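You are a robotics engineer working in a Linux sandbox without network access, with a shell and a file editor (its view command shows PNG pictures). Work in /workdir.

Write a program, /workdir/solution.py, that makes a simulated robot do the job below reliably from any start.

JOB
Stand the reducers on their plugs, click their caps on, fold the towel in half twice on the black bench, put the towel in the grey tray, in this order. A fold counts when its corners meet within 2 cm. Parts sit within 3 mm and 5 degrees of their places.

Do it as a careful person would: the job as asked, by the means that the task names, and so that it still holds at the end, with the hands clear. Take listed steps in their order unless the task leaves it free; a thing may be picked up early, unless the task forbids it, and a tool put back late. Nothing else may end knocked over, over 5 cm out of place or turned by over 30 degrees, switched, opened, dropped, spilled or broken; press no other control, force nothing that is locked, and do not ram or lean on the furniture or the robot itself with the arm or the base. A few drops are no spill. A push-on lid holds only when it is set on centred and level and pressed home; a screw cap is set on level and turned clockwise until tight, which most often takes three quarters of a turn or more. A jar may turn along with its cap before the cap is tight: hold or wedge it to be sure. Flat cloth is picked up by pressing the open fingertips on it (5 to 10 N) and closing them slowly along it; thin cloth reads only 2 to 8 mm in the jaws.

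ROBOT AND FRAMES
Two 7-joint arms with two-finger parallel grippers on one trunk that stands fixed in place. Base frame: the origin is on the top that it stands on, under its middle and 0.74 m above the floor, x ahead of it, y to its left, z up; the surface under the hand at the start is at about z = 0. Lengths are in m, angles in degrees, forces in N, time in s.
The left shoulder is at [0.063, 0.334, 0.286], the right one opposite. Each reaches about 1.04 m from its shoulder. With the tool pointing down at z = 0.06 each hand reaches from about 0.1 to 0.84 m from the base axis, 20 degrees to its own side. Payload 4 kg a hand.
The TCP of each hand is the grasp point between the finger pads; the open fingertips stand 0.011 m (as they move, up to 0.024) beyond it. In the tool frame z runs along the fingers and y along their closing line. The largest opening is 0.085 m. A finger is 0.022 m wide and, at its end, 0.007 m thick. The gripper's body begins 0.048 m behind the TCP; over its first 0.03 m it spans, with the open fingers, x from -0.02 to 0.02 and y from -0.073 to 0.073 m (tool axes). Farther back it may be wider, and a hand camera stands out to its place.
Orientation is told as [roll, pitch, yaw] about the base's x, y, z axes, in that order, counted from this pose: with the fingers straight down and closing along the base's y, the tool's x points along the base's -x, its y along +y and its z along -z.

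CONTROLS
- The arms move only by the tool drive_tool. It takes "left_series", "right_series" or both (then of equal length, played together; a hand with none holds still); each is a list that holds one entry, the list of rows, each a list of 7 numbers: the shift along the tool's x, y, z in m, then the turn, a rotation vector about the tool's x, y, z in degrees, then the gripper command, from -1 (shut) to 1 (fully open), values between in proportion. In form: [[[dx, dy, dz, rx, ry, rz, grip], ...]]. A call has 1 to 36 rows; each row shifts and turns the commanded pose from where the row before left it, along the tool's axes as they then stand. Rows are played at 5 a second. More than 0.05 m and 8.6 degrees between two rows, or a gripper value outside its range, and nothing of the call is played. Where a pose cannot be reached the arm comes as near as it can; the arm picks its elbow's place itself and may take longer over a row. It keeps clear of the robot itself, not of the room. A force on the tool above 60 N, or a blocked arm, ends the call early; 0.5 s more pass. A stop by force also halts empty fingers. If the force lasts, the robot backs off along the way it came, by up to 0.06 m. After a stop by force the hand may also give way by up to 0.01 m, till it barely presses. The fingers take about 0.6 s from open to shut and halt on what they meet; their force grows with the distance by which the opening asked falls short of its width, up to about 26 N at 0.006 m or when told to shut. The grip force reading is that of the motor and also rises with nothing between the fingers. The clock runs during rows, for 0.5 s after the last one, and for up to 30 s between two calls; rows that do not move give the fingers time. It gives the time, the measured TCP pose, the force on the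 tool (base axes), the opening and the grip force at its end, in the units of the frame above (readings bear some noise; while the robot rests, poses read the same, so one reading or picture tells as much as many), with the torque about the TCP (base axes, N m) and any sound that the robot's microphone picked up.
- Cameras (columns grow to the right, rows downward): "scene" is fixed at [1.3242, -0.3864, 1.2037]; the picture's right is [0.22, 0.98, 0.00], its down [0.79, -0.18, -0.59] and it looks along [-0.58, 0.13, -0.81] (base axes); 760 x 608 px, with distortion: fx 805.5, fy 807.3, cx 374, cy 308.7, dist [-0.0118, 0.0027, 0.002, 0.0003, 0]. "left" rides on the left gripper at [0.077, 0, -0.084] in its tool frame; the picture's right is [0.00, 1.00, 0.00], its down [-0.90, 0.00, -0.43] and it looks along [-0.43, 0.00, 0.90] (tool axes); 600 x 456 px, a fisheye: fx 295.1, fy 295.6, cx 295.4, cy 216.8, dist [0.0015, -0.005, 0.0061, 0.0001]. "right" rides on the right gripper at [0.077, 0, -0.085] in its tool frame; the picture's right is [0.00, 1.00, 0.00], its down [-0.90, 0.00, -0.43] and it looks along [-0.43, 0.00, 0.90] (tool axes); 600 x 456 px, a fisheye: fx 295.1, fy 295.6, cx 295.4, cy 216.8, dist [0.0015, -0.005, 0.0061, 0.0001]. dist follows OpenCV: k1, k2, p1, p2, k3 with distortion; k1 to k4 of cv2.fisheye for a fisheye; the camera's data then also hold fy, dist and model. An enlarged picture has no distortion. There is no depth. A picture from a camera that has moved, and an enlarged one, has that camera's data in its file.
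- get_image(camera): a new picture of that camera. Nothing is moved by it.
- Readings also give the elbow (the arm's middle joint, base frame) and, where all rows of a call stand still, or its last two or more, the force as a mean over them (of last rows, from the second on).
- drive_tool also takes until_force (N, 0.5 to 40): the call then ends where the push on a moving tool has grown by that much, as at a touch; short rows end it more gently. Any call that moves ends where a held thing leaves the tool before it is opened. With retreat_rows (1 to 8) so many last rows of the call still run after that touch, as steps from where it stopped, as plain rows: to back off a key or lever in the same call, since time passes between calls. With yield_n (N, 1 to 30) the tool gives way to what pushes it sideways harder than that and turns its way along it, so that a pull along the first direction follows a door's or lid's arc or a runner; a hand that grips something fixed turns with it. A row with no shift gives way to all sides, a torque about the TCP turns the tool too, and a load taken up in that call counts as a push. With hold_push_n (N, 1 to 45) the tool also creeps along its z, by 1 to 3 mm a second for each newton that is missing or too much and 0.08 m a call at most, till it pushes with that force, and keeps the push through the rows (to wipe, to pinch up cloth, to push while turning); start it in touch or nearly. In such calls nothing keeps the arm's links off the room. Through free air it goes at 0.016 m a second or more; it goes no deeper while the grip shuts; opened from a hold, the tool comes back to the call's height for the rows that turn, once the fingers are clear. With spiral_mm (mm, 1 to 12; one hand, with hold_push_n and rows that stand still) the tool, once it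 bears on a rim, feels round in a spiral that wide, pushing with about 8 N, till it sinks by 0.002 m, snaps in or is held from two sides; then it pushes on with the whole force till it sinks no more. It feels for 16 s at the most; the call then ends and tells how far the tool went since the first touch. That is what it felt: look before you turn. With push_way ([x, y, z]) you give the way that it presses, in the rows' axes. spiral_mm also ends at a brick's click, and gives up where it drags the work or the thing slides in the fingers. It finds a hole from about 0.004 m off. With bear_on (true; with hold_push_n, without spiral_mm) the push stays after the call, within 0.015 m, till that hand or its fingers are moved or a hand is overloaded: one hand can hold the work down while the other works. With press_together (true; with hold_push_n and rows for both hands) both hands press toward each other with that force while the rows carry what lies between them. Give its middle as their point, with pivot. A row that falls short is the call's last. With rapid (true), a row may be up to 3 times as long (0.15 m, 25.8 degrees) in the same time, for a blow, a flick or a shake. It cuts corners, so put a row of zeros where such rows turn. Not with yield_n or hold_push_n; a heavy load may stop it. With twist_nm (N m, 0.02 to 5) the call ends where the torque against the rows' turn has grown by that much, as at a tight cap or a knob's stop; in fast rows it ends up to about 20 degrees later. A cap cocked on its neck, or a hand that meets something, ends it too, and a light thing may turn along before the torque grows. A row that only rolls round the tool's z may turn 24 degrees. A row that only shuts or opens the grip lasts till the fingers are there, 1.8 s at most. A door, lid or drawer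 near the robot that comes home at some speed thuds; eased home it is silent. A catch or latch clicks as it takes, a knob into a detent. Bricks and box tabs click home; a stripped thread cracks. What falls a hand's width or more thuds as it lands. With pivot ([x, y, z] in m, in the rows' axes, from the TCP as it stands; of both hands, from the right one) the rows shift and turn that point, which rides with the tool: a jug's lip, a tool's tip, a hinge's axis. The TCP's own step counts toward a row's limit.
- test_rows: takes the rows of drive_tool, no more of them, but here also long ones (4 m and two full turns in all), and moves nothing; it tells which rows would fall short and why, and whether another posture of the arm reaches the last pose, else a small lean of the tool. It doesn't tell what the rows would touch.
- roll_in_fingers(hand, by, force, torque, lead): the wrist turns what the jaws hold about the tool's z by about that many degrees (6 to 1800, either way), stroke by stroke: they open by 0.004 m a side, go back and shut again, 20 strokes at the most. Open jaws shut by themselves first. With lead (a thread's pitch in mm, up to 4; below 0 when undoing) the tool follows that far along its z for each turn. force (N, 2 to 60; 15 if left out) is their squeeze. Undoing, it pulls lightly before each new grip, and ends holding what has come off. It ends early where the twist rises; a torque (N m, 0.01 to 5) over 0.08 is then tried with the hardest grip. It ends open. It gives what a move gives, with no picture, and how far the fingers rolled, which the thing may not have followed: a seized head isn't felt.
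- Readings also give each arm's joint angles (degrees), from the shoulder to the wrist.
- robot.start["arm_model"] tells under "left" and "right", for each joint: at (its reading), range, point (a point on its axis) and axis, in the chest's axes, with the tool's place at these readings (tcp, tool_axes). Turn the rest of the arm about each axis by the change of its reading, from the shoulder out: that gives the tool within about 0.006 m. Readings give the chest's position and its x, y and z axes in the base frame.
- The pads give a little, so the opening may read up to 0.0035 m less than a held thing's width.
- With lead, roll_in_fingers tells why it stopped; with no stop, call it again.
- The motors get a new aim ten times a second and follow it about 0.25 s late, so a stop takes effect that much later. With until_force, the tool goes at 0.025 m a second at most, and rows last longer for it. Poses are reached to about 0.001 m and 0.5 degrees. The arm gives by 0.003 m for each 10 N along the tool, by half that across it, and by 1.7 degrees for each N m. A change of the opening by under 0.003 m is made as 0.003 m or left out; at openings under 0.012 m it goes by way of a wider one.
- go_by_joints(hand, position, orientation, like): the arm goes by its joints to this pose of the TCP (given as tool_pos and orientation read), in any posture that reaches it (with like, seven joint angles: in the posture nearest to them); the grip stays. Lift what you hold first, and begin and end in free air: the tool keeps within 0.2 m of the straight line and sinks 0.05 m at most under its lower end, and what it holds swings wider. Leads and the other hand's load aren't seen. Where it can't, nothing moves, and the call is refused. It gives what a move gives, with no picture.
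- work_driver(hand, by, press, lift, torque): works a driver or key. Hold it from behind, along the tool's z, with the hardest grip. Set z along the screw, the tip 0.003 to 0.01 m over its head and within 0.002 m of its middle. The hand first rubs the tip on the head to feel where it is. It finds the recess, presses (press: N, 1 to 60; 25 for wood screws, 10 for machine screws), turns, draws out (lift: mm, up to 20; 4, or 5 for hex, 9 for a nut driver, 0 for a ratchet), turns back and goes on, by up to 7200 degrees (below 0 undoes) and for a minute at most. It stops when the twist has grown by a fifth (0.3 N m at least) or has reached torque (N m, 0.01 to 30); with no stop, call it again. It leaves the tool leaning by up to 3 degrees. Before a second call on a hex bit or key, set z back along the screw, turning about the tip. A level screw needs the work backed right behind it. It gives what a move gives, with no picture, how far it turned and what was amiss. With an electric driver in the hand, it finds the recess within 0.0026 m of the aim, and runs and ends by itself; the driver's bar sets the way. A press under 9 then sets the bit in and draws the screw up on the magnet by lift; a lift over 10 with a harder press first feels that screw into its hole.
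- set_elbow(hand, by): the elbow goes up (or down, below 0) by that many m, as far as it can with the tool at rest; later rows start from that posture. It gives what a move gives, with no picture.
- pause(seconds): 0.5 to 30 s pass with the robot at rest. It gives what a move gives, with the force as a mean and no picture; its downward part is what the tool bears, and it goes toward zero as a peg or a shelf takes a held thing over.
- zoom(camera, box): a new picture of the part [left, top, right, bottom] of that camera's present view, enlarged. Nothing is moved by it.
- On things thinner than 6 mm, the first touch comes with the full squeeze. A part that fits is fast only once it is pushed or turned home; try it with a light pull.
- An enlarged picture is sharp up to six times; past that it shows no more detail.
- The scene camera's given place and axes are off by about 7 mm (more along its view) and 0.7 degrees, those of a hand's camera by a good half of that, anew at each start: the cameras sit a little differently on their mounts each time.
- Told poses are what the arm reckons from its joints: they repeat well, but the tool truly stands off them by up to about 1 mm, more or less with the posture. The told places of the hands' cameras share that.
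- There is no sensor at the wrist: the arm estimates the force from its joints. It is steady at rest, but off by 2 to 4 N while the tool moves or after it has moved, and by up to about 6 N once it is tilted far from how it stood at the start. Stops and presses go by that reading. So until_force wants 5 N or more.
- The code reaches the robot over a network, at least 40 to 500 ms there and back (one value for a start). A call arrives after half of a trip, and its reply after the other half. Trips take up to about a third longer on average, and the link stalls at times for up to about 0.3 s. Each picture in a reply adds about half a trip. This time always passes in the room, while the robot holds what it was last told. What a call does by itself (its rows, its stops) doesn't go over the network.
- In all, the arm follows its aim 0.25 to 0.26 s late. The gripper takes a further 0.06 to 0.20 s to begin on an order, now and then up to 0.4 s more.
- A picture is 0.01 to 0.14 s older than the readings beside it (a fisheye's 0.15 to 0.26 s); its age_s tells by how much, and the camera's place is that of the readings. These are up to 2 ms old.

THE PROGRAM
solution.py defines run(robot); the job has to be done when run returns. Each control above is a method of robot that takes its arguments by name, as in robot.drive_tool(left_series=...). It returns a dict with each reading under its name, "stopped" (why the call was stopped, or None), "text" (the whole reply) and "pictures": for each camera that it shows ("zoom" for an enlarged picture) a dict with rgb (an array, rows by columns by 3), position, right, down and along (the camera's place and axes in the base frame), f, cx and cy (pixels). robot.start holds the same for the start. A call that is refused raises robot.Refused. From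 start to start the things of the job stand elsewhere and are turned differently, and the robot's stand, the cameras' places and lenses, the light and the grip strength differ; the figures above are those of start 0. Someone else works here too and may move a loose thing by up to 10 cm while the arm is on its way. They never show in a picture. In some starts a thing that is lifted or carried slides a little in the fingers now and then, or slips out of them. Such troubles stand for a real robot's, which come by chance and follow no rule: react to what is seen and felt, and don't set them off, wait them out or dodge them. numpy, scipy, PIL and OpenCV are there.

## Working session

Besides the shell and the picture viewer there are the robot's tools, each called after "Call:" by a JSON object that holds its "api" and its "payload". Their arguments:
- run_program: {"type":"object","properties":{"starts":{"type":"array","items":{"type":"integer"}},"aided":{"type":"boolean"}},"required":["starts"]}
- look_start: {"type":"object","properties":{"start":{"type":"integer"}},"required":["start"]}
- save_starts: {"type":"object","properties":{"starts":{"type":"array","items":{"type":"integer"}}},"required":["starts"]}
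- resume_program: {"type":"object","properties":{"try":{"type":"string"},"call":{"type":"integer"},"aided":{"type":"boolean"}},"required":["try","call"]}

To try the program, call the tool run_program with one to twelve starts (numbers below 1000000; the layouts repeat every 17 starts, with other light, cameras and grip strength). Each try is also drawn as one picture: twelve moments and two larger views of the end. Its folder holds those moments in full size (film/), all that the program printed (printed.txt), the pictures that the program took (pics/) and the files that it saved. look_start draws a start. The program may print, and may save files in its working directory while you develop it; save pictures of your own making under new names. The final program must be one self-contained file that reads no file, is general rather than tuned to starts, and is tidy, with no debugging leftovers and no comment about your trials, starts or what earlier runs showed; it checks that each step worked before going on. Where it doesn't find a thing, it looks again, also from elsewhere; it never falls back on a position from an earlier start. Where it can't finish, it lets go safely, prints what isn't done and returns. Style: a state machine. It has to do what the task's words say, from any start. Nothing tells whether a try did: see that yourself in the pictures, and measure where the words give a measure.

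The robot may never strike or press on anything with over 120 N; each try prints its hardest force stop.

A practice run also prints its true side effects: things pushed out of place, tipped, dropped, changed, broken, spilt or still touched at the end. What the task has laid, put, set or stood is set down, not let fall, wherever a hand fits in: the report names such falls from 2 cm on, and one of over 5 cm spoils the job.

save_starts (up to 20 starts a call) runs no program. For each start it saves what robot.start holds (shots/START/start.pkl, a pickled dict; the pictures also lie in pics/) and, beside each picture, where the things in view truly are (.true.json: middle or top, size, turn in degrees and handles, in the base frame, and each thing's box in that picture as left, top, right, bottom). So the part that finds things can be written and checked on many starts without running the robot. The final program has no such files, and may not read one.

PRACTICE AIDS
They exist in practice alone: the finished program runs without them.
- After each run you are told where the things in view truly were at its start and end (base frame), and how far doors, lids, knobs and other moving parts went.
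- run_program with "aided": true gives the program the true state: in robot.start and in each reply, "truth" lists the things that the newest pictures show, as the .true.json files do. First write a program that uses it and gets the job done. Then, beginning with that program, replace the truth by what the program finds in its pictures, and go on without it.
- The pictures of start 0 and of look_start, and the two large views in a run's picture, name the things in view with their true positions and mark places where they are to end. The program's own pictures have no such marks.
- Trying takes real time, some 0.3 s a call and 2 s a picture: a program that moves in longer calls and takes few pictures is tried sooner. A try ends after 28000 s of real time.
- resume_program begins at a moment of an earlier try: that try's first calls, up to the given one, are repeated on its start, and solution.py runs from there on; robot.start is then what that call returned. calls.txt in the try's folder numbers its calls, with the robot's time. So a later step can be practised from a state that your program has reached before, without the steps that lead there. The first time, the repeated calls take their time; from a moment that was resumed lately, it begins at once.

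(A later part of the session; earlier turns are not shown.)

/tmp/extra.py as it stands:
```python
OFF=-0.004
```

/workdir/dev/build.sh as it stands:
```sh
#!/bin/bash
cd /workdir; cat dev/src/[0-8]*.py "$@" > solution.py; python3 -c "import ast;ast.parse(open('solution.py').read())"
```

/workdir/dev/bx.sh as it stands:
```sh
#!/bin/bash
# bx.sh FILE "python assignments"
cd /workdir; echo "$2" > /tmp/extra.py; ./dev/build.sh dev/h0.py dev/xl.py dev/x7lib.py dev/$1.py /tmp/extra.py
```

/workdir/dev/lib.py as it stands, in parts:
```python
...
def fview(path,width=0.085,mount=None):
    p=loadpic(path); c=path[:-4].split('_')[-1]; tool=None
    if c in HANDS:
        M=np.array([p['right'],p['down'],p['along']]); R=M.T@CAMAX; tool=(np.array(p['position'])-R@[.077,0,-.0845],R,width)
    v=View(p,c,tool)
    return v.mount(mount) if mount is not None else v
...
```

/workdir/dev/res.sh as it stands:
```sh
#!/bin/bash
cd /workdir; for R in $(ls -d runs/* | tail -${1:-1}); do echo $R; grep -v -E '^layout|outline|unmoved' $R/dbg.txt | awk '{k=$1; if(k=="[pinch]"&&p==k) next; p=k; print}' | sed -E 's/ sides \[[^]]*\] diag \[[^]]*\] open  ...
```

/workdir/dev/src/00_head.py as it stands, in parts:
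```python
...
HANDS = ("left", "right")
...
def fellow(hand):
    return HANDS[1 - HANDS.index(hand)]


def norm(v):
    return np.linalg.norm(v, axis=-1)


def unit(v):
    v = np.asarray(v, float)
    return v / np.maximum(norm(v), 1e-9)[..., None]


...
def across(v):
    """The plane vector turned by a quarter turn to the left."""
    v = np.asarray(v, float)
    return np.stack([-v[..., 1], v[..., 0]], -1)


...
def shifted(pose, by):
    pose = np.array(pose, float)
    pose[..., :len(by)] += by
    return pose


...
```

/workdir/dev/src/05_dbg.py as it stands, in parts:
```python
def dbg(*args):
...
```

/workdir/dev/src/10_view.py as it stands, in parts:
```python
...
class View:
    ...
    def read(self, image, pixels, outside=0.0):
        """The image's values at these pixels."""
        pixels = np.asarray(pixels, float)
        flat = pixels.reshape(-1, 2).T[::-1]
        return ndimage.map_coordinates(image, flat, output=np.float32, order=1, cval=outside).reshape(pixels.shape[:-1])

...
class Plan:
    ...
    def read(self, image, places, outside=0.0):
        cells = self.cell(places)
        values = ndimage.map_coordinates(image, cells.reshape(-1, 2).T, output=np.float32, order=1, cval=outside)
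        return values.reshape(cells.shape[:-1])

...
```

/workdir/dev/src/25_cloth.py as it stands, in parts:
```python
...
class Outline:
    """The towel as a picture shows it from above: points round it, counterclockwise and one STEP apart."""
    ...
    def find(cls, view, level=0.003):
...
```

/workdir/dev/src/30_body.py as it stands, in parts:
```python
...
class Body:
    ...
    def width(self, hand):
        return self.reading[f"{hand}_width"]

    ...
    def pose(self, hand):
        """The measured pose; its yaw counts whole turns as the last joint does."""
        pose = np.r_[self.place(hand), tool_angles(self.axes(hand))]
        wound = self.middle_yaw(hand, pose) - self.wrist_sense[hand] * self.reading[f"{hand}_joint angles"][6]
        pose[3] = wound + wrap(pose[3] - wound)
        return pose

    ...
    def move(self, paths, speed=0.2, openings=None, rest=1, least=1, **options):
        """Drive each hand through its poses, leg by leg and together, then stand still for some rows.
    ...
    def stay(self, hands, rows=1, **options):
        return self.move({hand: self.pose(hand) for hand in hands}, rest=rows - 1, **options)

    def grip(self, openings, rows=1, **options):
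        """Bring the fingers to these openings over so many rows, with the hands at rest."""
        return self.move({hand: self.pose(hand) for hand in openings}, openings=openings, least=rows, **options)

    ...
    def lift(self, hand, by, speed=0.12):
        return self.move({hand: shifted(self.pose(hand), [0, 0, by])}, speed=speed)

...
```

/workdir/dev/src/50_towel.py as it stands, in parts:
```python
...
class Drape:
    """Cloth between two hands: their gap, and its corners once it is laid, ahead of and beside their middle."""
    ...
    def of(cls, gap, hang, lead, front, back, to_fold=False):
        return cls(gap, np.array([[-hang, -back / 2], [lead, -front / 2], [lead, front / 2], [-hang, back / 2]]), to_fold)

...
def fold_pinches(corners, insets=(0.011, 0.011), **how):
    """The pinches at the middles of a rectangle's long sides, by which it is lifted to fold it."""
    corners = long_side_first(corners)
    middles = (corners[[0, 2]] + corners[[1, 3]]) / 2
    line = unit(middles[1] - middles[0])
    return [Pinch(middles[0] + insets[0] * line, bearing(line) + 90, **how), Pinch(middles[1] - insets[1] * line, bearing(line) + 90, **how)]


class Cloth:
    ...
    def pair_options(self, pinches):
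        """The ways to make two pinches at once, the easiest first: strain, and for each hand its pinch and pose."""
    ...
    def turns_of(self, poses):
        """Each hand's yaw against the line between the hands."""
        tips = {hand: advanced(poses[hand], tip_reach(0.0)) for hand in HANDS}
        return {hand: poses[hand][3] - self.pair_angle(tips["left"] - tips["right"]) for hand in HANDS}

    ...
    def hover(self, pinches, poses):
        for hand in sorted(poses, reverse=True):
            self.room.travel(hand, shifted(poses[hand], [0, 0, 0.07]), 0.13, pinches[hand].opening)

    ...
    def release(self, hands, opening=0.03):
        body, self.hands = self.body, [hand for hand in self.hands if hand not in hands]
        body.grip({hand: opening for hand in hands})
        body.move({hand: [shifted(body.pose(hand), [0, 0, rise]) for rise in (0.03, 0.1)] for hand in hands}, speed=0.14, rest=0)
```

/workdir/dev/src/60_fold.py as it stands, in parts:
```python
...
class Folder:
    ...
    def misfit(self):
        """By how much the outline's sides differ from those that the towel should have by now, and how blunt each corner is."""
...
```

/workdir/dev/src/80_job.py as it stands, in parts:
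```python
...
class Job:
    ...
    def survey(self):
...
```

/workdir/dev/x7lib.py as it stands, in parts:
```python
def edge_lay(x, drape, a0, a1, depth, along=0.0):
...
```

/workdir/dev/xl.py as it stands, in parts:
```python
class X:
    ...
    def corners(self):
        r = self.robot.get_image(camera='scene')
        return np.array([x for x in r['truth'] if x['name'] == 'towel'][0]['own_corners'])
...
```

Call:
{"api": "resume_program", "payload": {"try": "062_start0", "call": 557, "aided": true}}

```text
start 0: the program ran to its end; ended at 999 s after 32 calls; force stops 0; side effects: none; picture: runs/078_start0/film.png
truly, at the start (base frame, m): large reducer middle [0.805, -0.401, 0.023], turned -83.0 degrees; large reducer middle [0.718, -0.228, 0.023], turned -55.0 degrees; large reducer middle [0.387, -0.254, 0.023], turned -158.0 degrees; small reducer middle [0.684, -0.306, 0.02], turned 96.0 degrees; small reducer middle [0.812, -0.285, 0.02], turned -21.0 degrees; small reducer middle [0.52, 0.029, 0.02], turned -91.0 degrees; red dust cap middle [0.512, -0.146, 0.006], turned -63.0 degrees; red dust cap middle [0.616, -0.102, 0.006], turned 61.0 degrees; red dust cap middle [0.555, -0.222, 0.006], turned 106.0 degrees; yellow dust cap middle [0.495, -0.305, 0.006], turned 42.0 degrees; yellow dust cap middle [0.421, 0.016, 0.006], turned 32.0 degrees; yellow dust cap middle [0.446, 0.079, 0.006], turned 170.0 degrees; towel middle [0.345, -0.087, 0.021], its own corners [[0.435, -0.16, 0.01], [0.35, -0.189, 0.001], [0.306, -0.098, 0.023], [0.37, 0.016, 0.001]], 27% lying open; black bench top [0.341, -0.225, 0.0], turned 135.0 degrees; towel tray top [0.153, 0.121, 0.004], turned 139.0 degrees; fittings leaflet middle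 [0.32, -0.529, 0.133], turned 127.0 degrees
truly, at the end (base frame, m): large reducer middle [0.647, -0.485, 0.035], turned -92.0 degrees; large reducer middle [0.541, -0.379, 0.035], turned -62.0 degrees; large reducer middle [0.594, -0.432, 0.035], turned -153.0 degrees; small reducer middle [0.591, -0.328, 0.032], turned 94.0 degrees; small reducer middle [0.697, -0.435, 0.032], turned -20.0 degrees; small reducer middle [0.644, -0.382, 0.032], turned -94.0 degrees; red dust cap middle [0.594, -0.432, 0.054], turned -67.0 degrees; red dust cap middle [0.647, -0.485, 0.054], turned 61.0 degrees; red dust cap middle [0.541, -0.379, 0.054], turned 122.0 degrees; yellow dust cap middle [0.591, -0.328, 0.049], turned 90.0 degrees; yellow dust cap middle [0.697, -0.435, 0.049], turned 25.0 degrees; yellow dust cap middle [0.644, -0.382, 0.049], turned 135.0 degrees; towel middle [0.539, -0.025, 0.006], its own corners [[0.486, 0.095, 0.001], [0.5, 0.089, 0.008], [0.673, 0.01, 0.019], [0.633, 0.041, -0.038]], 34% lying open; black bench top [0.341, -0.225, 0.0], turned 135.0 degrees; towel tray top [0.153, 0.121, 0.004], turned 139.0 degrees
```

```bash
cd /workdir; ./dev/res.sh 2
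```

```text
runs/077_start0
  pressed r [421 -143 022 74.7 -200 -000] [-300 -1.1 7.2]
  pinched [right] [3.6]
    first along [1 -1 -1 1] across [-15 -17 -15 -15] top 32.0 [51.9 3.6]
  pressed l [464 015 023 254.7 -400 -200] [-200 2.1 5.3]
  pinched [left] [4.8]
    second along [21 -20 -20 17] across [-1 -4 -1 -3] top 34.0 [4.8 3.6]
  carried [636 075 155 126.8 163] miss [664 -198 -278 -254 -215] [4.8 3.9] None
    [hang] [[562 145 028] [594 165 029] [577 152 023] [577 151 028]] top 173 MAX 38 38
  carried [458 -060 009 127.1 163] miss [885 -118 1.3 -013 -166] [5.1 3.9] None
    [laid] [[490 095 002] [493 094 011] [494 096 007] [495 095 005]] top 029 MAX 10 5
    [survey] [[488 095 001] [493 095 011] [493 096 007] [494 096 005]] top 017 MAX 11 6
  shape 2 sides [-446 1.1 -1.9 3.3] skew -1.9 stray 1.7 blunt [1.4 6.9 -1.1 2.4] [[617 -053] [495 102] [376 008] [495 -148]]
runs/078_start0
  pressed r [416 -143 022 74.7 -200 -100] [700 -300 5.5]
  pinched [right] [2.4]
    first along [0 1 -1 -1] across [-16 -26 -23 -16] top 34.0 [51.9 2.4]
  pressed l [460 016 023 255.0 -100 -100] [-200 1.6 5.5]
  pinched [left] [2.7]
    second along [18 -20 -3 5] across [-2 -13 -21 -11] top 37.0 [2.7 2.4]
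  carried [635 074 155 126.8 163] miss [128 -956 375 -264 -880] [2.7 2.4] None
    [hang] [[567 144 029] [589 153 029] [681 008 -062] [645 035 -052]] top 174 MAX 199 177
  carried [457 -061 008 127.4 165] miss [-230 -810 200 294 961] [2.7 2.4] None
    [laid] [[486 095 001] [500 089 008] [671 010 021] [633 042 -037]] top 033 MAX 205 204
    [survey] [[486 095 001] [500 089 008] [673 010 019] [633 041 -038]] top 032 MAX 206 205
  shape 2 sides [6.6 112.6 53.6 -19.2] skew 92.5 stray 33.8 blunt [4.6 18.0 42.1 691] [[378 006] [506 -154] [716 005] [479 090]]
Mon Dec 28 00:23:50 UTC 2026
```

```bash
cd /workdir; cat > dev/x14.py <<'EOF'

def moved(x, what, c0, along):
    t = [t for t in x.robot.get_image(camera='scene')['truth'] if t['name'] == 'towel'][0]; c = np.array(t['own_corners'])
    dbg('   ', what, 'along', ((c - c0)[:, :2] @ along * 1e3).round().astype(int), 'across', ((c - c0)[:, :2] @ across(along) * 1e3).round().astype(int), 'top', t['top_z'] * 1e3, [x.body.width(h) * 1e3 for h in HANDS])

def gather(b, h, pose, opening, force):
    b.move({h: shifted(pose, [0, 0, 0.018])}, openings={h: opening}, speed=0.15); b.move({h: pose}, speed=0.06); b.stay([h], 4, hold_push_n=force)
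    b.grip({h: GATHERED}, rows=6, hold_push_n=force, rest=0)
    b.move({h: shifted(b.pose(h), [0, 0, RISE])}, rest=0)
    b.grip({h: 0.007}, rows=2, rest=0); b.grip({h: 0.0}, rest=0)

def run(robot):
    x = X(robot); f = x.f; cloth = x.cloth; b = x.body
    f.folds = 1; f.laid_by = np.array([[0.42, -0.14]])
    k = np.array([[0.274, -0.116], [0.560, -0.192], [0.617, 0.001], [0.323, 0.076]])
    along, c0 = unit(k[1] - k[0]), x.corners()
    pinches = fold_pinches(k, INSETS, opening=OPENING)
    for p in pinches: p.place = p.place + OFF * along
    drape = Drape.of(norm(pinches[0].place - pinches[1].place) - SLACK, 0.147 - 0.02, 0.02, 0.196, 0.196)
    strain, shared, poses = cloth.pair_options(pinches)[0]
    dbg(strain, poses['left'], poses['right'])
    first = [h for h in HANDS if shared[h] is pinches[0]][0]; second = fellow(first)
    cloth.hover(shared, poses)
    gather(b, first, poses[first], OPENING, 6.0)
    b.lift(first, LIFT)
    moved(x, 'first', c0, along)
    for attempt in range(4):
        gather(b, second, poses[second], OPENING, FORCES[attempt])
        moved(x, 'second', c0, along); robot.zoom(camera=second, box=[215, 170, 375, 330])
        if b.width(second) > 0.0036: break
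        b.grip({second: 0.014}); b.stay([second], 3, hold_push_n=8.0)
        b.grip({second: OPENING + 0.002}, rows=6, hold_push_n=8.0, rest=0)
        b.lift(second, 0.018); b.lift(first, 0.012)
        moved(x, 'undone', c0, along)
    b.lift(second, 0.012)
    cloth.hands = list(HANDS); cloth.turns = cloth.turns_of({h: b.pose(h) for h in HANDS})
    edge_lay(x, drape, -8, -8, 0.17)
    cloth.release(HANDS, 0.04); f.folds = 2
    f.survey(); f.misfit()
INSETS, OPENING, GATHERED, SLACK, FORCES, RISE, LIFT, OFF = (0.008, 0.036), 0.052, 0.017, 0.002, (6.0, 4.0, 9.0, 6.0), 0.0012, 0.02, -0.004
EOF
./dev/bx.sh x14 ""
```

```text
(no output)
```

Call:
{"api": "resume_program", "payload": {"try": "062_start0", "call": 557, "aided": true}}

```text
start 0: the program ran to its end; ended at 999 s after 33 calls; force stops 0; side effects: none; picture: runs/079_start0/film.png
truly, at the start (base frame, m): large reducer middle [0.805, -0.401, 0.023], turned -83.0 degrees; large reducer middle [0.718, -0.228, 0.023], turned -55.0 degrees; large reducer middle [0.387, -0.254, 0.023], turned -158.0 degrees; small reducer middle [0.684, -0.306, 0.02], turned 96.0 degrees; small reducer middle [0.812, -0.285, 0.02], turned -21.0 degrees; small reducer middle [0.52, 0.029, 0.02], turned -91.0 degrees; red dust cap middle [0.512, -0.146, 0.006], turned -63.0 degrees; red dust cap middle [0.616, -0.102, 0.006], turned 61.0 degrees; red dust cap middle [0.555, -0.222, 0.006], turned 106.0 degrees; yellow dust cap middle [0.495, -0.305, 0.006], turned 42.0 degrees; yellow dust cap middle [0.421, 0.016, 0.006], turned 32.0 degrees; yellow dust cap middle [0.446, 0.079, 0.006], turned 170.0 degrees; towel middle [0.345, -0.087, 0.021], its own corners [[0.435, -0.16, 0.01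], [0.35, -0.189, 0.001], [0.306, -0.098, 0.023], [0.37, 0.016, 0.001]], 27% lying open; black bench top [0.341, -0.225, 0.0], turned 135.0 degrees; towel tray top [0.153, 0.121, 0.004], turned 139.0 degrees; fittings leaflet middle [0.32, -0.529, 0.133], turned 127.0 degrees
truly, at the end (base frame, m): large reducer middle [0.647, -0.485, 0.035], turned -92.0 degrees; large reducer middle [0.541, -0.379, 0.035], turned -62.0 degrees; large reducer middle [0.594, -0.432, 0.035], turned -153.0 degrees; small reducer middle [0.591, -0.328, 0.032], turned 94.0 degrees; small reducer middle [0.697, -0.435, 0.032], turned -20.0 degrees; small reducer middle [0.644, -0.382, 0.032], turned -94.0 degrees; red dust cap middle [0.594, -0.432, 0.054], turned -67.0 degrees; red dust cap middle [0.647, -0.485, 0.054], turned 61.0 degrees; red dust cap middle [0.541, -0.379, 0.054], turned 122.0 degrees; yellow dust cap middle [0.591, -0.328, 0.049], turned 90.0 degrees; yellow dust cap middle [0.697, -0.435, 0.049], turned 25.0 degrees; yellow dust cap middle [0.644, -0.382, 0.049], turned 135.0 degrees; towel middle [0.498, -0.012, 0.005], its own corners [[0.475, 0.097, 0.001], [0.499, 0.098, 0.013], [0.533, 0.101, 0.001], [0.494, 0.1, 0.012]], 28% lying open; black bench top [0.341, -0.225, 0.0], turned 135.0 degrees; towel tray top [0.153, 0.121, 0.004], turned 139.0 degrees; grey tray middle [0.153, 0.121, 0.013], turned 139.0 degrees
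```

```bash
cd /workdir; ./dev/bx.sh x14 "OFF=0.005"
```

```text
(no output)
```

Call:
{"api": "resume_program", "payload": {"try": "062_start0", "call": 557, "aided": true}}

```text
start 0: the program ran to its end; ended at 1004 s after 33 calls; force stops 0; side effects: none; picture: runs/080_start0/film.png
truly, at the start (base frame, m): large reducer middle [0.805, -0.401, 0.023], turned -83.0 degrees; large reducer middle [0.718, -0.228, 0.023], turned -55.0 degrees; large reducer middle [0.387, -0.254, 0.023], turned -158.0 degrees; small reducer middle [0.684, -0.306, 0.02], turned 96.0 degrees; small reducer middle [0.812, -0.285, 0.02], turned -21.0 degrees; small reducer middle [0.52, 0.029, 0.02], turned -91.0 degrees; red dust cap middle [0.512, -0.146, 0.006], turned -63.0 degrees; red dust cap middle [0.616, -0.102, 0.006], turned 61.0 degrees; red dust cap middle [0.555, -0.222, 0.006], turned 106.0 degrees; yellow dust cap middle [0.495, -0.305, 0.006], turned 42.0 degrees; yellow dust cap middle [0.421, 0.016, 0.006], turned 32.0 degrees; yellow dust cap middle [0.446, 0.079, 0.006], turned 170.0 degrees; towel middle [0.345, -0.087, 0.021], its own corners [[0.435, -0.16, 0.01], [0.35, -0.189, 0.001], [0.306, -0.098, 0.023], [0.37, 0.016, 0.001]], 27% lying open; black bench top [0.341, -0.225, 0.0], turned 135.0 degrees; towel tray top [0.153, 0.121, 0.004], turned 139.0 degrees; fittings leaflet middle [0.32, -0.529, 0.133], turned 127.0 degrees
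truly, at the end (base frame, m): large reducer middle [0.647, -0.485, 0.035], turned -92.0 degrees; large reducer middle [0.541, -0.379, 0.035], turned -62.0 degrees; large reducer middle [0.594, -0.432, 0.035], turned -153.0 degrees; small reducer middle [0.591, -0.328, 0.032], turned 94.0 degrees; small reducer middle [0.697, -0.435, 0.032], turned -20.0 degrees; small reducer middle [0.644, -0.382, 0.032], turned -94.0 degrees; red dust cap middle [0.594, -0.432, 0.054], turned -67.0 degrees; red dust cap middle [0.647, -0.485, 0.054], turned 61.0 degrees; red dust cap middle [0.541, -0.379, 0.054], turned 122.0 degrees; yellow dust cap middle [0.591, -0.328, 0.049], turned 90.0 degrees; yellow dust cap middle [0.697, -0.435, 0.049], turned 25.0 degrees; yellow dust cap middle [0.644, -0.382, 0.049], turned 135.0 degrees; towel middle [0.482, -0.01, 0.003], its own corners [[0.465, 0.103, 0.002], [0.468, 0.1, 0.011], [0.469, 0.104, 0.008], [0.47, 0.104, 0.006]], 26% lying open; black bench top [0.341, -0.225, 0.0], turned 135.0 degrees; towel tray top [0.153, 0.121, 0.004], turned 139.0 degrees; grey tray middle [0.153, 0.121, 0.013], turned 139.0 degrees
```

```bash
cd /workdir; ./dev/res.sh 2
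```

```text
runs/079_start0
117.7 [457 005 023 254.6 000 000] [415 -145 023 74.6 000 000]
    first along [2 -1 -2 1] across [-14 -23 -22 -14] top 39.0 [51.9 2.7]
    second along [26 -23 -7 25] across [4 -12 -18 3] top 39.0 [7.2 2.7]
  carried [634 074 157 127.1 153] miss [-713 -016 -434 -005 -706] [2.4 2.7] None
    [hang] [[559 162 041] [603 169 034] [585 132 -001] [576 164 039]] top 177 MAX 58 45
  carried [458 -060 009 127.3 153] miss [835 -293 550 260 -773] [2.4 2.7] None
    [laid] [[474 096 001] [496 097 012] [533 099 001] [493 099 012]] top 029 MAX 59 59
    [survey] [[475 097 001] [499 098 013] [533 101 001] [494 100 012]] top 026 MAX 58 58
  shape 2 sides [-4.8 -009 17.1 34.1] skew -15.2 stray 19.4 blunt [1.9 10.9 4.2 32.1] [[377 019] [488 -139] [619 -064] [525 129]]
runs/080_start0
117.6 [465 003 023 254.6 000 000] [424 -148 023 74.6 000 000]
    first along [3 0 0 2] across [-19 -12 -11 -18] top 37.0 [51.9 6.0]
    second along [25 -25 -19 24] across [-7 -3 -2 -7] top 39.0 [8.4 6.0]
  carried [635 074 156 127.0 153] miss [598 013 -1.5 -073 -458] [4.8 6.0] None
    [hang] [[555 153 033] [596 175 041] [568 159 028] [568 157 031]] top 178 MAX 47 47
  carried [458 -060 011 126.9 151] miss [952 170 2.5 -173 -2.8] [5.1 5.7] None
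    [laid] [[470 105 003] [472 102 011] [473 105 008] [475 105 007]] top 033 MAX 9 5
    [survey] [[465 103 002] [468 100 011] [469 104 008] [470 104 006]] top 017 MAX 10 5
  shape 2 sides [2.1 -2.6 -5.4 397] skew -2.7 stray 2.7 blunt [2.6 5.9 2.1 888] [[604 -038] [469 110] [363 006] [491 -138]]
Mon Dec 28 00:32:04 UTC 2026
```

```bash
cd /workdir; cat dev/t_out.py | head -30; sed -n 1,75p dev/src/10_view.py; python3 dev/summ.py 059 | grep -E '###|!!' | cut -c1-260
```

```text
from lib import *
M=np.array([0.253,3.5,-2.5,0.428,3.7,1.5])/1e3
ims=[]
import sys
for f,c in [('018_start1/pics/441',[[0.712,-0.109],[0.507,0.099],[0.23,-0.169],[0.434,-0.372]]),('025_start1/pics/472',[[0.583,-0.121],[0.308,-0.021],[0.299,-0.029],[0.570,-0.129]]),('020_start1/pics/467',[[0.475,-0.342],[0.263,-0.137],[0.230,-0.169],[0.436,-0.375]]),('022_start1/pics/467',[[0.556,-0.152],[0.297,-0.027],[0.274,-0.035],[0.535,-0.121]])]:
    v=fview('/workdir/runs/'+f+'_right.png',mount=M)
    t=time.time(); o=Outline.find(v); k,stray=o.corners(); tips=o.tips(); t=time.time()-t
    print(f,'%.2fs'%t,o.hidden.sum(),round(o.area,4),k.round(4).tolist(),'stray',round(stray,4),'sides',norm(k-np.roll(k,-1,0)).round(4),[round(x.flaw,2) for x in tips])
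    print('   err',[((k[norm(k-p).argmin()]-p)*1e3).round(1).tolist() for p in np.array(c)])
    pl=Plan.around(o.middle,0.25,0.001); im=np.ascontiguousarray(np.dstack(pl.lay(v,0.003,*np.moveaxis(v.rgb,-1,0))).astype(np.uint8))
    for p in pl.cell(o.points[::3]): im[int(round(p[0])),int(round(p[1]))]=(255,255,0)
    for p in pl.cell(np.array(c)): cv2.circle(im,(int(p[1]),int(p[0])),3,(255,0,0),1)
    ims.append(im)
sheet(ims,4)
# ---------------------------------------------------------------- pictures

class View:
    """A picture, its camera and the colour measures that the finders work on."""

    def __init__(self, picture, camera, tool=None):
        self.camera = camera
        self.tool = tool
        self.rgb = picture["rgb"]
        self.told_place = np.array(picture["position"], float)
        u, _, vt = np.linalg.svd(np.array([picture[k] for k in ("right", "down", "along")], float))
        self.told_axes = u @ vt
        self.focal = np.array([picture["f"], picture.get("fy", picture["f"])])
        self.centre = np.array([picture["cx"], picture["cy"]])
        self.fisheye = picture.get("model") == "fisheye"
        self.dist = np.array(picture.get("dist", np.zeros(5)), float)
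        self.mount(np.zeros(6))
        self.clear = self._clear_part()
        self._measure_colours()

    def mount(self, error):
        """Correct the told camera by a shift and a turn in its own axes."""
        self.place = self.told_place + error[:3] @ self.told_axes
        self.axes = cv2.Rodrigues(np.array(error[3:], float))[0].T @ self.told_axes
        return self

    def _bent(self, q):
        """Where the lens puts the camera-frame directions q, in focal lengths."""
        k = self.dist
        if self.fisheye:
            radius = np.hypot(q[..., 0], q[..., 1]) + 1e-12
            angle = np.arctan2(radius, q[..., 2])
            bend = np.polyval([k[3], k[2], k[1], k[0], 1], np.minimum(angle, 1.4) ** 2)
            return q[..., :2] * (angle * bend / radius)[..., None]
        depth = np.maximum(q[..., 2], 1e-3)
        x, y = q[..., 0] / depth, q[..., 1] / depth
        r2 = np.minimum(x * x + y * y, 3.0)
        bend = np.polyval([k[4], k[1], k[0], 1], r2)
        return np.stack([x * bend + 2 * k[2] * x * y + k[3] * (r2 + 2 * x * x),
                         y * bend + k[2] * (r2 + 2 * y * y) + 2 * k[3] * x * y], -1)

    def project(self, points):
        return self._bent((np.asarray(points, float) - self.place) @ self.axes.T) * self.focal + self.centre

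    def rays(self, pixels):
        wanted = (np.asarray(pixels, float) - self.centre) / self.focal
        guess = wanted
        for _ in range(4):
            if self.fisheye:
                angle = norm(guess)
                q = at_height(unit(guess) * np.sin(angle)[..., None], np.cos(angle))
            else:
                q = at_height(guess, 1.0)
            guess = guess + wanted - self._bent(q)
        return unit(q) @ self.axes

    def on_level(self, pixels, z):
        """Where the rays of these pixels meet the level z."""
        rays = self.rays(pixels)
        return (self.place + rays * ((z - self.place[2]) / np.minimum(rays[..., 2], -0.02))[..., None])[..., :2]

    def read(self, image, pixels, outside=0.0):
        """The image's values at these pixels."""
        pixels = np.asarray(pixels, float)
        flat = pixels.reshape(-1, 2).T[::-1]
        return ndimage.map_coordinates(image, flat, output=np.float32, order=1, cval=outside).reshape(pixels.shape[:-1])

    def shows(self, points):
        return self.read(self.clear, self.project(points)) > 0.99

    def pixel_size(self, point):
        return norm(point - self.place) / self.focal[0]

    def _clear_part(self):
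        """Ones where the picture shows the room, zeros at its border and on the camera's own hand."""
##### 059_start0
 !!fetch the small reducer is no longer where it was None!!
  398 z10,1,23,1 s90,103,133,188 #1 a0.28 >edge >take_heap p3.3 >diagonal #2 a0.41 p1.5 >neighbour #3 a0.59 p0.0 p2.1 !!lay_by_neighbour the towel has slipped out of the fingers None   sn!! >put_down
##### 059_start2
  712 z9,10,2,1 s58,110,6,161 #10 a0.29 >edge >take_heap p2.9 >diagonal #11 a0.48 hid p1.9 >neighbour #12 a0.88 hid p1.2 !!lay_by_neighbour the towel has slipped out of the fingers stopped i!! >put_down
 1041 z1,1,2,4 s297,8,292,21 #19 a0.51 [1: -2,2,13,0 sk3 st3 bl -3,-3,13,8] >fold !!fold the left hand doesn't get to its place None!! >put_down
 1068 z1,1,2,4 s297,8,292,21 #20 a0.52 [1: -1,6,12,5 sk2 st4 bl -2,-0,12,8] >fold !!fold the left hand doesn't get to its place None!! >put_down
 1095 z1,1,2,4 s297,8,292,21 #21 a0.52 [1: -1,6,12,5 sk3 st4 bl -2,-1,13,7] >fold !!fold the left hand doesn't get to its place None!! >put_down
 1126 z1,1,2,4 s297,8,292,21 #22 a0.51 [1: -1,2,13,0 sk3 st3 bl -2,-3,13,8] >fold !!fold the left hand doesn't get to its place None!!
##### 059_start4
 !!fit the load has left the fingers stopped in row 9 (right hand): th!! !!fit the load has left the fingers stopped in row 4 (right hand): th!! !!fetch no large reducer is to be seen None!! !!fetch no large reducer is to be seen None!! !!fetch no large reduce
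##### 059_start5
 !!fit the load has left the fingers stopped in row 4 (right hand): th!!
  374 z8,1,39,2 s93,94,129,181 #1 a0.27 >edge >take_heap p2.5 >diagonal #2 a0.56 hid p2.8 >neighbour #3 a0.51 p0.0 p1.9 !!lay_by_neighbour the towel has slipped out of the fingers stopped i!! >put_down
  851 z-736,-735,-739,-732 s129,139,218,200 #14 a0.02 >edge >take_heap !!take_heap the towel is no longer where it was None!! >put_down
  876 z-736,-735,-739,-732 s129,139,218,200 #15 a0.02 >edge >take_heap !!take_heap the right hand doesn't get to its place None!! >put_down !!put_down the right hand doesn't get to its place None!! >put_down
  912 z-736,-735,-739,-732 s129,139,218,200 #16 a0.02 >edge >take_heap !!take_heap the right hand doesn't get to its place None!!
##### 059_start6
  661 !!study the left hand doesn't get to its place None!! >put_down !!put_down the left hand doesn't get to its place None!! >put_down !!put_down the left hand doesn't get to its place None!! >put_down !!put_down the left hand doesn't get to its place None!!
##### 059_start8
 !!fit the load has left the fingers stopped in row 6 (right hand): th!! !!fetch no small reducer is to be seen None!! !!fetch no small reducer is to be seen None!! !!fetch no small reducer is to be seen None!! !!fetch no small reducer is to be seen None!! !!f
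##### 059_start9
  367 z6,1,30,1 s90,85,156,199 #1 a0.28 >edge >take_heap p0.0 p0.0 p2.3 >diagonal #2 a0.40 p1.2 >neighbour #3 a0.54 p1.6 !!lay_by_neighbour the towel has slipped out of the fingers stopped i!! >put_down
  828 z3,1,38,3 s241,42,199,75 #15 a0.24 >take_heap p1.6 >diagonal !!lay_by_diagonal the towel has slipped out of the fingers stopped in!! >put_down
##### 059_start12
  578 z13,1,1,17 s152,366,278,383 #4 a0.85 >edge p2.1/2.1 !!lay_by_edge the towel has slipped out of the fingers stopped in row!! >put_down
  749 z1,25,1,17 s272,363,282,390 #8 a1.01 [0: -3,4,4,3 sk-4 st4 bl 7,18,3,8] >smooth !!smooth the left hand doesn't get to its place None!! >put_down
  816 z1,19,1,13 s290,384,284,392 #9 a1.01 [0: -4,4,4,1 sk-4 st2 bl 7,1,3,4] >smooth !!smooth the left hand doesn't get to its place None!! >put_down
  879 z1,19,1,13 s290,384,284,392 #10 a1.02 [0: -2,5,4,2 sk-4 st3 bl 7,-2,4,5] >smooth !!smooth the right hand doesn't get to its place None!! >put_down
  925 z1,19,1,13 s290,384,284,392 #11 a1.02 [0: -3,5,5,2 sk-4 st2 bl 8,2,4,4] >smooth !!smooth the right hand doesn't get to its place None!!
```

```bash
cd /workdir; cat dev/lib.py; sed -n 75,100p dev/src/10_view.py; grep -n -B6 -A1 'TROUBLE.*slipped' runs/059_start{0,2,5,9,12}/dbg.txt | grep -E 'pinched|carried|TROUBLE|lay |tip ' | cut -c11-200
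```

```text
import glob,os,pickle,json,time,sys
from PIL import Image
for _f in sorted(glob.glob('/workdir/dev/src/*.py')): exec(compile(open(_f).read(),_f,'exec'))
def start(n): return pickle.load(open(f'/workdir/shots/{n}/start.pkl','rb'))
def truth(n):
    T=[]
    for c in ('scene','right','left'):
        for t in json.load(open(f'/workdir/shots/{n}/pics/000_{c}.true.json'))['things']:
            if not any(u['name']==t['name'] and u.get('centre')==t.get('centre') for u in T): T.append(t)
    return T
def sview(s,c):
    tool=None if c=='scene' else (np.array(s[c+'_tool_pos']),Rotation.from_euler('xyz',s[c+'_orientation'],degrees=True).as_matrix()@TOOL_DOWN,s[c+'_width'])
    return View(s['pictures'][c],c,tool)
def loadpic(path):
    d = json.load(open(path[:-4] + '.json')); d['rgb'] = np.array(Image.open(path).convert('RGB')); return d
CAMAX=np.array([[0,1,0],[-.903,0,-.43],[-.43,0,.903]])
def fview(path,width=0.085,mount=None):
    p=loadpic(path); c=path[:-4].split('_')[-1]; tool=None
    if c in HANDS:
        M=np.array([p['right'],p['down'],p['along']]); R=M.T@CAMAX; tool=(np.array(p['position'])-R@[.077,0,-.0845],R,width)
    v=View(p,c,tool)
    return v.mount(mount) if mount is not None else v
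def sheet(ims,cols,out='/workdir/view/t.png',scale=1):
    ims=[np.dstack([i]*3) if i.ndim==2 else i for i in ims]
    h=max(i.shape[0] for i in ims); w=max(i.shape[1] for i in ims); rows=(len(ims)+cols-1)//cols
    W=np.zeros((rows*h,cols*w,3),np.uint8)
    for k,i in enumerate(ims): W[k//cols*h:k//cols*h+i.shape[0],k%cols*w:k%cols*w+i.shape[1]]=np.clip(i,0,255)
    if scale!=1: W=cv2.resize(W,None,fx=scale,fy=scale,interpolation=cv2.INTER_AREA)
    Image.fromarray(W).save(out)
        """Ones where the picture shows the room, zeros at its border and on the camera's own hand."""
        clear = np.zeros(self.rgb.shape[:2], np.uint8)
        clear[3:-3, 3:-3] = 1
        if self.fisheye:
            rows, columns = np.indices(clear.shape)
            clear[np.hypot(columns - self.centre[0], rows - self.centre[1]) > 1.03 * self.focal[0]] = 0
        if self.tool is not None:
            place, axes, width = self.tool
            gap, tip = width / 2, tip_reach(width)
            pad = [(gap - 0.002, tip + 0.003), (gap + 0.010, tip + 0.003), (gap + 0.016, tip - 0.04), (gap - 0.002, tip - 0.04)]
            link = [(gap - 0.001, tip - 0.042), (gap + 0.03, tip - 0.036), (gap / 2 + 0.055, -0.08), (gap / 2, -0.075)]
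            palm = [(0.0, -0.06), (0.03, -0.06), (0.06, -0.12), (0.0, -0.12)]
            for sign, (outline, half) in itertools.product((-1, 1), ((pad, 0.014), (link, 0.02), (palm, 0.022))):
                corners = np.array([(x, sign * y, z) for y, z in outline for x in (-half, half)])
                hull = cv2.convexHull(self.project(place + corners @ axes.T).round().astype(np.int32))
                cv2.fillConvexPoly(clear, hull, 0)
        return clear

    def _measure_colours(self):
        """Brightness and four colour measures, free of the picture's colour cast."""
        rgb = cv2.GaussianBlur(self.rgb.astype(np.float32), (0, 0), 0.6) + 6
        some = rgb[::4, ::4][self.clear[::4, ::4] > 0]
        some = some[(some.min(1) > 35) & (some.max(1) < 250)]
        shares = some / some.mean(1, keepdims=True)
        grey = np.ones(3)
        for spread in (0.2, 0.1, 0.05):
tart0/dbg.txt-176-  pinched [left] [2.1]
tart0/dbg.txt-178-  lay 5.2 [0.280 -0.046 150.0] 0.346
tart0/dbg.txt-179-  carried [0.562 -0.208 0.297 60.4 0.347] miss [-0.308 0.491 0.914 0.358 1.1] [1.5 0.300] None
tart0/dbg.txt:180:TROUBLE lay_by_neighbour the towel has slipped out of the fingers None   snap                                         
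tart2/dbg.txt-303-  pinched [right] [1.2]
tart2/dbg.txt-305-  lay 9.1 [0.161 -0.315 179.9] 0.247
tart2/dbg.txt-306-  carried [0.376 -0.209 0.337 45.9 0.247] miss [-211.0 106.4 -58.7 -43.9 0.456] [1.9 0.000] stopped in row 17 (right hand): the held thing left the tool; the commanded pose
tart2/dbg.txt:307:TROUBLE lay_by_neighbour the towel has slipped out of the fingers stopped in row 17 (right hand): the held thing left the tool; the commanded pose is now the measured one  
tart5/dbg.txt-197-  pinched [left] [1.9]
tart5/dbg.txt-199-  lay 3.4 [0.169 -0.221 202.5] 0.227
tart5/dbg.txt-200-  carried [0.534 -0.219 0.130 190.9 0.216] miss [-28.4 -161.5 -266.0 78.4 -11.1] [1.9 2.8] None
tart5/dbg.txt-202-  carried [0.531 -0.193 0.169 176.5 0.218] miss [361.9 27.4 160.8 64.1 -8.9] [0.300 2.8] stopped in row 5 (left hand): the held thing left the tool; the commanded pose is n
tart5/dbg.txt:203:TROUBLE lay_by_neighbour the towel has slipped out of the fingers stopped in row 5 (left hand): the held thing left the tool; the commanded pose is now the measured one   s
tart9/dbg.txt-177-  pinched [left] [1.6]
tart9/dbg.txt-179-  lay 8.9 [0.160 -0.271 180.4] 0.247
tart9/dbg.txt-180-  carried [0.343 -0.435 0.054 143.6 0.258] miss [-243.3 -167.0 -341.9 53.2 10.8] [1.6 1.2] None
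tart9/dbg.txt-182-  carried [0.503 -0.297 0.295 100.0 0.248] miss [342.4 -25.6 286.9 9.6 1.0] [1.6 0.000] stopped in row 22 (right hand): the held thing left the tool; the commanded pose is 
tart9/dbg.txt:183:TROUBLE lay_by_neighbour the towel has slipped out of the fingers stopped in row 22 (right hand): the held thing left the tool; the commanded pose is now the measured one  
tart9/dbg.txt-344-  pinched [left] [1.6]
tart9/dbg.txt:350:TROUBLE lay_by_diagonal the towel has slipped out of the fingers stopped in row 17 (left hand): the held thing left the tool; the commanded pose is now the measured one    
tart12/dbg.txt-191-  pinched [left right] [2.1 2.1]
tart12/dbg.txt-194-  lay 3.2 [0.538 -0.241 -37.5] 0.346
tart12/dbg.txt-195-  carried [0.294 -0.047 0.294 55.3 0.344] miss [15.0 -4.9 -2.0 2.8 -2.2] [2.1 0.000] stopped in row 27 (right hand): the held thing left the tool; the commanded pose is no
tart12/dbg.txt:196:TROUBLE lay_by_edge the towel has slipped out of the fingers stopped in row 27 (right hand): the held thing left the tool; the commanded pose is now the measured one   sna
```

```bash
cd /workdir/dev; cat > t_draw.py <<'EOF'
from lib import *
k = np.array([[0.274, -0.116], [0.560, -0.192], [0.617, 0.001], [0.323, 0.076]])
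p = fold_pinches(k,(0.01,0.022))[1]; along=unit(k[1]-k[0]); inward=-across(along)
for f,w in [('074_start0/pics/632',.052),('074_start0/pics/634',.052),('074_start0/pics/643',.003),('075_start0/pics/634',.078),('075_start0/pics/643',.005),('066_start0/pics/625',.068),('066_start0/pics/634',.005),('073_start0/pics/*',.003),('071_start0/pics/*',.005),('064_start0/pics/*',.003)]:
    g=sorted(glob.glob('/workdir/runs/'+f+'_left.png'))[0]
    o=Outline.find(fview(g,w),0.0035); q=(o.points-p.place)@np.array([along,inward]).T
    print(g[14:],[[ (lambda s: int(1e3*np.abs(q[s,0]).max()) if s.any() else None)((q[:,0]*sg>0.06)&(np.abs(q[:,1]-d)<0.005)&~o.hidden) for d in (-0.01,0,0.01,0.02,0.04,0.06,0.08)] for sg in (-1,1)])
EOF
python3 t_draw.py
```

```text
074_start0/pics/632_left.png [[92, 138, 146, 145, 141, 139, None], [97, 134, 136, 136, 134, 130, None]]
074_start0/pics/634_left.png [[92, 135, 145, 144, 139, None, None], [99, 133, 137, 138, 132, None, None]]
074_start0/pics/643_left.png [[None, None, None, None, None, None, None], [119, 122, 123, 121, 119, 118, None]]
075_start0/pics/634_left.png [[None, None, None, None, None, None, None], [None, None, None, None, None, None, None]]
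075_start0/pics/643_left.png [[None, None, None, None, None, None, None], [74, 115, 120, 120, 120, 117, None]]
066_start0/pics/625_left.png [[150, 150, 149, 148, 149, 148, None], [140, 140, 140, 140, 139, 138, None]]
066_start0/pics/634_left.png [[127, 128, 127, 126, 127, 126, 126], [115, 116, 117, 117, 117, 116, None]]
073_start0/pics/629_left.png [[None, None, None, None, None, None, None], [128, 130, 131, 132, 129, 128, 125]]
071_start0/pics/629_left.png [[None, None, None, None, None, None, None], [104, 123, 123, 123, 121, 117, None]]Traceback (most recent call last):
  File "/workdir/dev/t_draw.py", line 5, in <module>
    g=sorted(glob.glob('/workdir/runs/'+f+'_left.png'))[0]
      ~~~~~~~~~~~~~~~~~~~~~~~~~~~~~~~~~~~~~~~~~~~~~~~~~^^^
IndexError: list index out of range
```

```bash
cd /workdir; grep -n -B12 -m1 'TROUBLE study' runs/059_start6/dbg.txt | cut -c1-170; grep -A8 -m1 'TROUBLE study' runs/059_start6/dbg.txt | cut -c1-150;  tail -40 runs/059_start6/calls.txt | cut -c1-200 | head -14; ls runs/059_start6; python3 - <<'EOF'
import re
s=open('/workdir/dev/h0.py').read()
ns={}; exec(s.split('def dev_setup')[0],ns)
for k,v in ns['STATES'].items(): print(k,*[(n,[round(x,2) for x in v[n]]) for n in ('brink','plate','tray','leaflet')])
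EOF
```

```text
210-  unmoved? left -1.1 21.8 45
211-  unmoved? right 0.245 22.0 45
212-  pressed l [0.523 -0.208 0.024 137.3 4.4 -0.299] [-0.500 1.0 4.9] r [0.509 -0.472 0.023 220.5 0.100 0.300] [0.000 -0.100 6.3]
213-  pinched [left right] [2.0 2.9]
214-    [pinch] [[0.170 -0.479 0.025] [0.143 -0.201 0.009] [0.508 -0.224 0.018] [0.494 -0.464 0.014]] sides [0.280 0.366 0.240 0.325] diag [0.423 0.439] open 0.940 top 0.
215-    [pinch] [[0.170 -0.479 0.025] [0.143 -0.201 0.009] [0.508 -0.224 0.019] [0.494 -0.464 0.013]] sides [0.280 0.366 0.240 0.325] diag [0.423 0.439] open 0.940 top 0.
216-  lay 8.3 [0.146 -0.301 187.4] 0.247
217-  carried [0.567 -0.246 0.396 98.0 0.246] miss [-0.824 0.409 -0.107 0.623 -0.109] [2.0 2.9] None
218-    [hang] [[0.568 -0.423 0.044] [0.525 -0.140 0.017] [0.549 -0.123 0.402] [0.580 -0.373 0.393]] sides [0.288 0.386 0.252 0.353] diag [0.467 0.446] open 0.130 top 0.4
219-  carried [0.147 -0.302 0.007 97.5 0.246] miss [1.5 -1.0 -0.739 0.150 -0.894] [2.0 2.9] None
220-    [laid] [[0.504 -0.439 0.005] [0.496 -0.145 0.001] [0.132 -0.180 0.013] [0.159 -0.428 0.005]] sides [0.294 0.366 0.250 0.345] diag [0.453 0.440] open 0.930 top 0.0
221-== study 661 (941)
222:TROUBLE study the left hand doesn't get to its place None                                                             
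TROUBLE study the left hand doesn't get to its place None                                                             
== put_down 664 (944)
TROUBLE put_down the left hand doesn't get to its place None                                                             
== put_down 671 (948)
TROUBLE put_down the left hand doesn't get to its place None                                                             
== put_down 677 (953)
TROUBLE put_down the left hand doesn't get to its place None                                                             
== put_down 683 (957)
TROUBLE put_down the left hand doesn't get to its place None                                                             
375 627.8 s get_image
376 628.5 s get_image
377 630.2 s drive_tool
378 631.5 s drive_tool
379 633.1 s drive_tool
380 634.9 s drive_tool
381 635.9 s drive_tool
382 641.7 s drive_tool
383 642.7 s drive_tool
384 642.9 s get_image
385 643.4 s get_image
386 649.0 s drive_tool
387 649.2 s get_image
388 656.8 s drive_tool
calls.txt
dbg.txt
film
film.png
outline_01.png
outline_02.png
outline_03.png
outline_04.png
outline_05.png
pics
printed.txt
solution.py
0 ('brink', [0.62, 0.02, 495.08]) ('plate', [0.62, -0.41, 315.08]) ('tray', [0.15, 0.12, 49.5]) ('leaflet', [0.32, -0.53, 127.33])
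2 ('brink', [0.55, -0.36, 449.85]) ('plate', [0.25, -0.68, 269.85]) ('tray', [0.3, 0.06, 25.5]) ('leaflet', [-0.03, -0.67, 103.33])
4 ('brink', [0.55, -0.36, 450.04]) ('plate', [0.25, -0.68, 270.04]) ('tray', [0.3, 0.03, 9.0]) ('leaflet', [0.03, -0.63, 78.0])
5 ('brink', [0.58, -0.02, 494.98]) ('plate', [0.58, -0.44, 314.98]) ('tray', [0.18, 0.14, 40.5]) ('leaflet', [0.38, -0.58, 132.0])
6 ('brink', [0.55, -0.36, 449.84]) ('plate', [0.25, -0.68, 269.84]) ('tray', [0.3, 0.04, 14.25]) ('leaflet', [0.02, -0.64, 102.0])
7 ('brink', [0.55, -0.35, 450.03]) ('plate', [0.25, -0.67, 270.03]) ('tray', [0.24, 0.03, 67.5]) ('leaflet', [0.02, -0.67, 74.0])
8 ('brink', [0.66, -0.02, 495.19]) ('plate', [0.65, -0.44, 315.19]) ('tray', [0.2, 0.14, 73.5]) ('leaflet', [0.4, -0.55, 130.0])
9 ('brink', [0.55, -0.36, 450.4]) ('plate', [0.25, -0.68, 270.4]) ('tray', [0.29, 0.07, 60.75]) ('leaflet', [0.02, -0.65, 85.33])
11 ('brink', [0.58, -0.01, 495.35]) ('plate', [0.58, -0.44, 315.35]) ('tray', [0.15, 0.12, 45.0]) ('leaflet', [0.41, -0.55, 130.0])
12 ('brink', [0.66, -0.02, 494.99]) ('plate', [0.65, -0.44, 314.99]) ('tray', [0.23, 0.14, 29.25]) ('leaflet', [0.39, -0.53, 148.0])
14 ('brink', [0.58, -0.01, 495.1]) ('plate', [0.58, -0.44, 315.1]) ('tray', [0.16, 0.12, 42.0]) ('leaflet', [0.39, -0.55, 144.0])
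15 ('brink', [0.58, -0.02, 495.39]) ('plate', [0.58, -0.44, 315.39]) ('tray', [0.18, 0.16, 51.75]) ('leaflet', [0.32, -0.57, 128.67])
```

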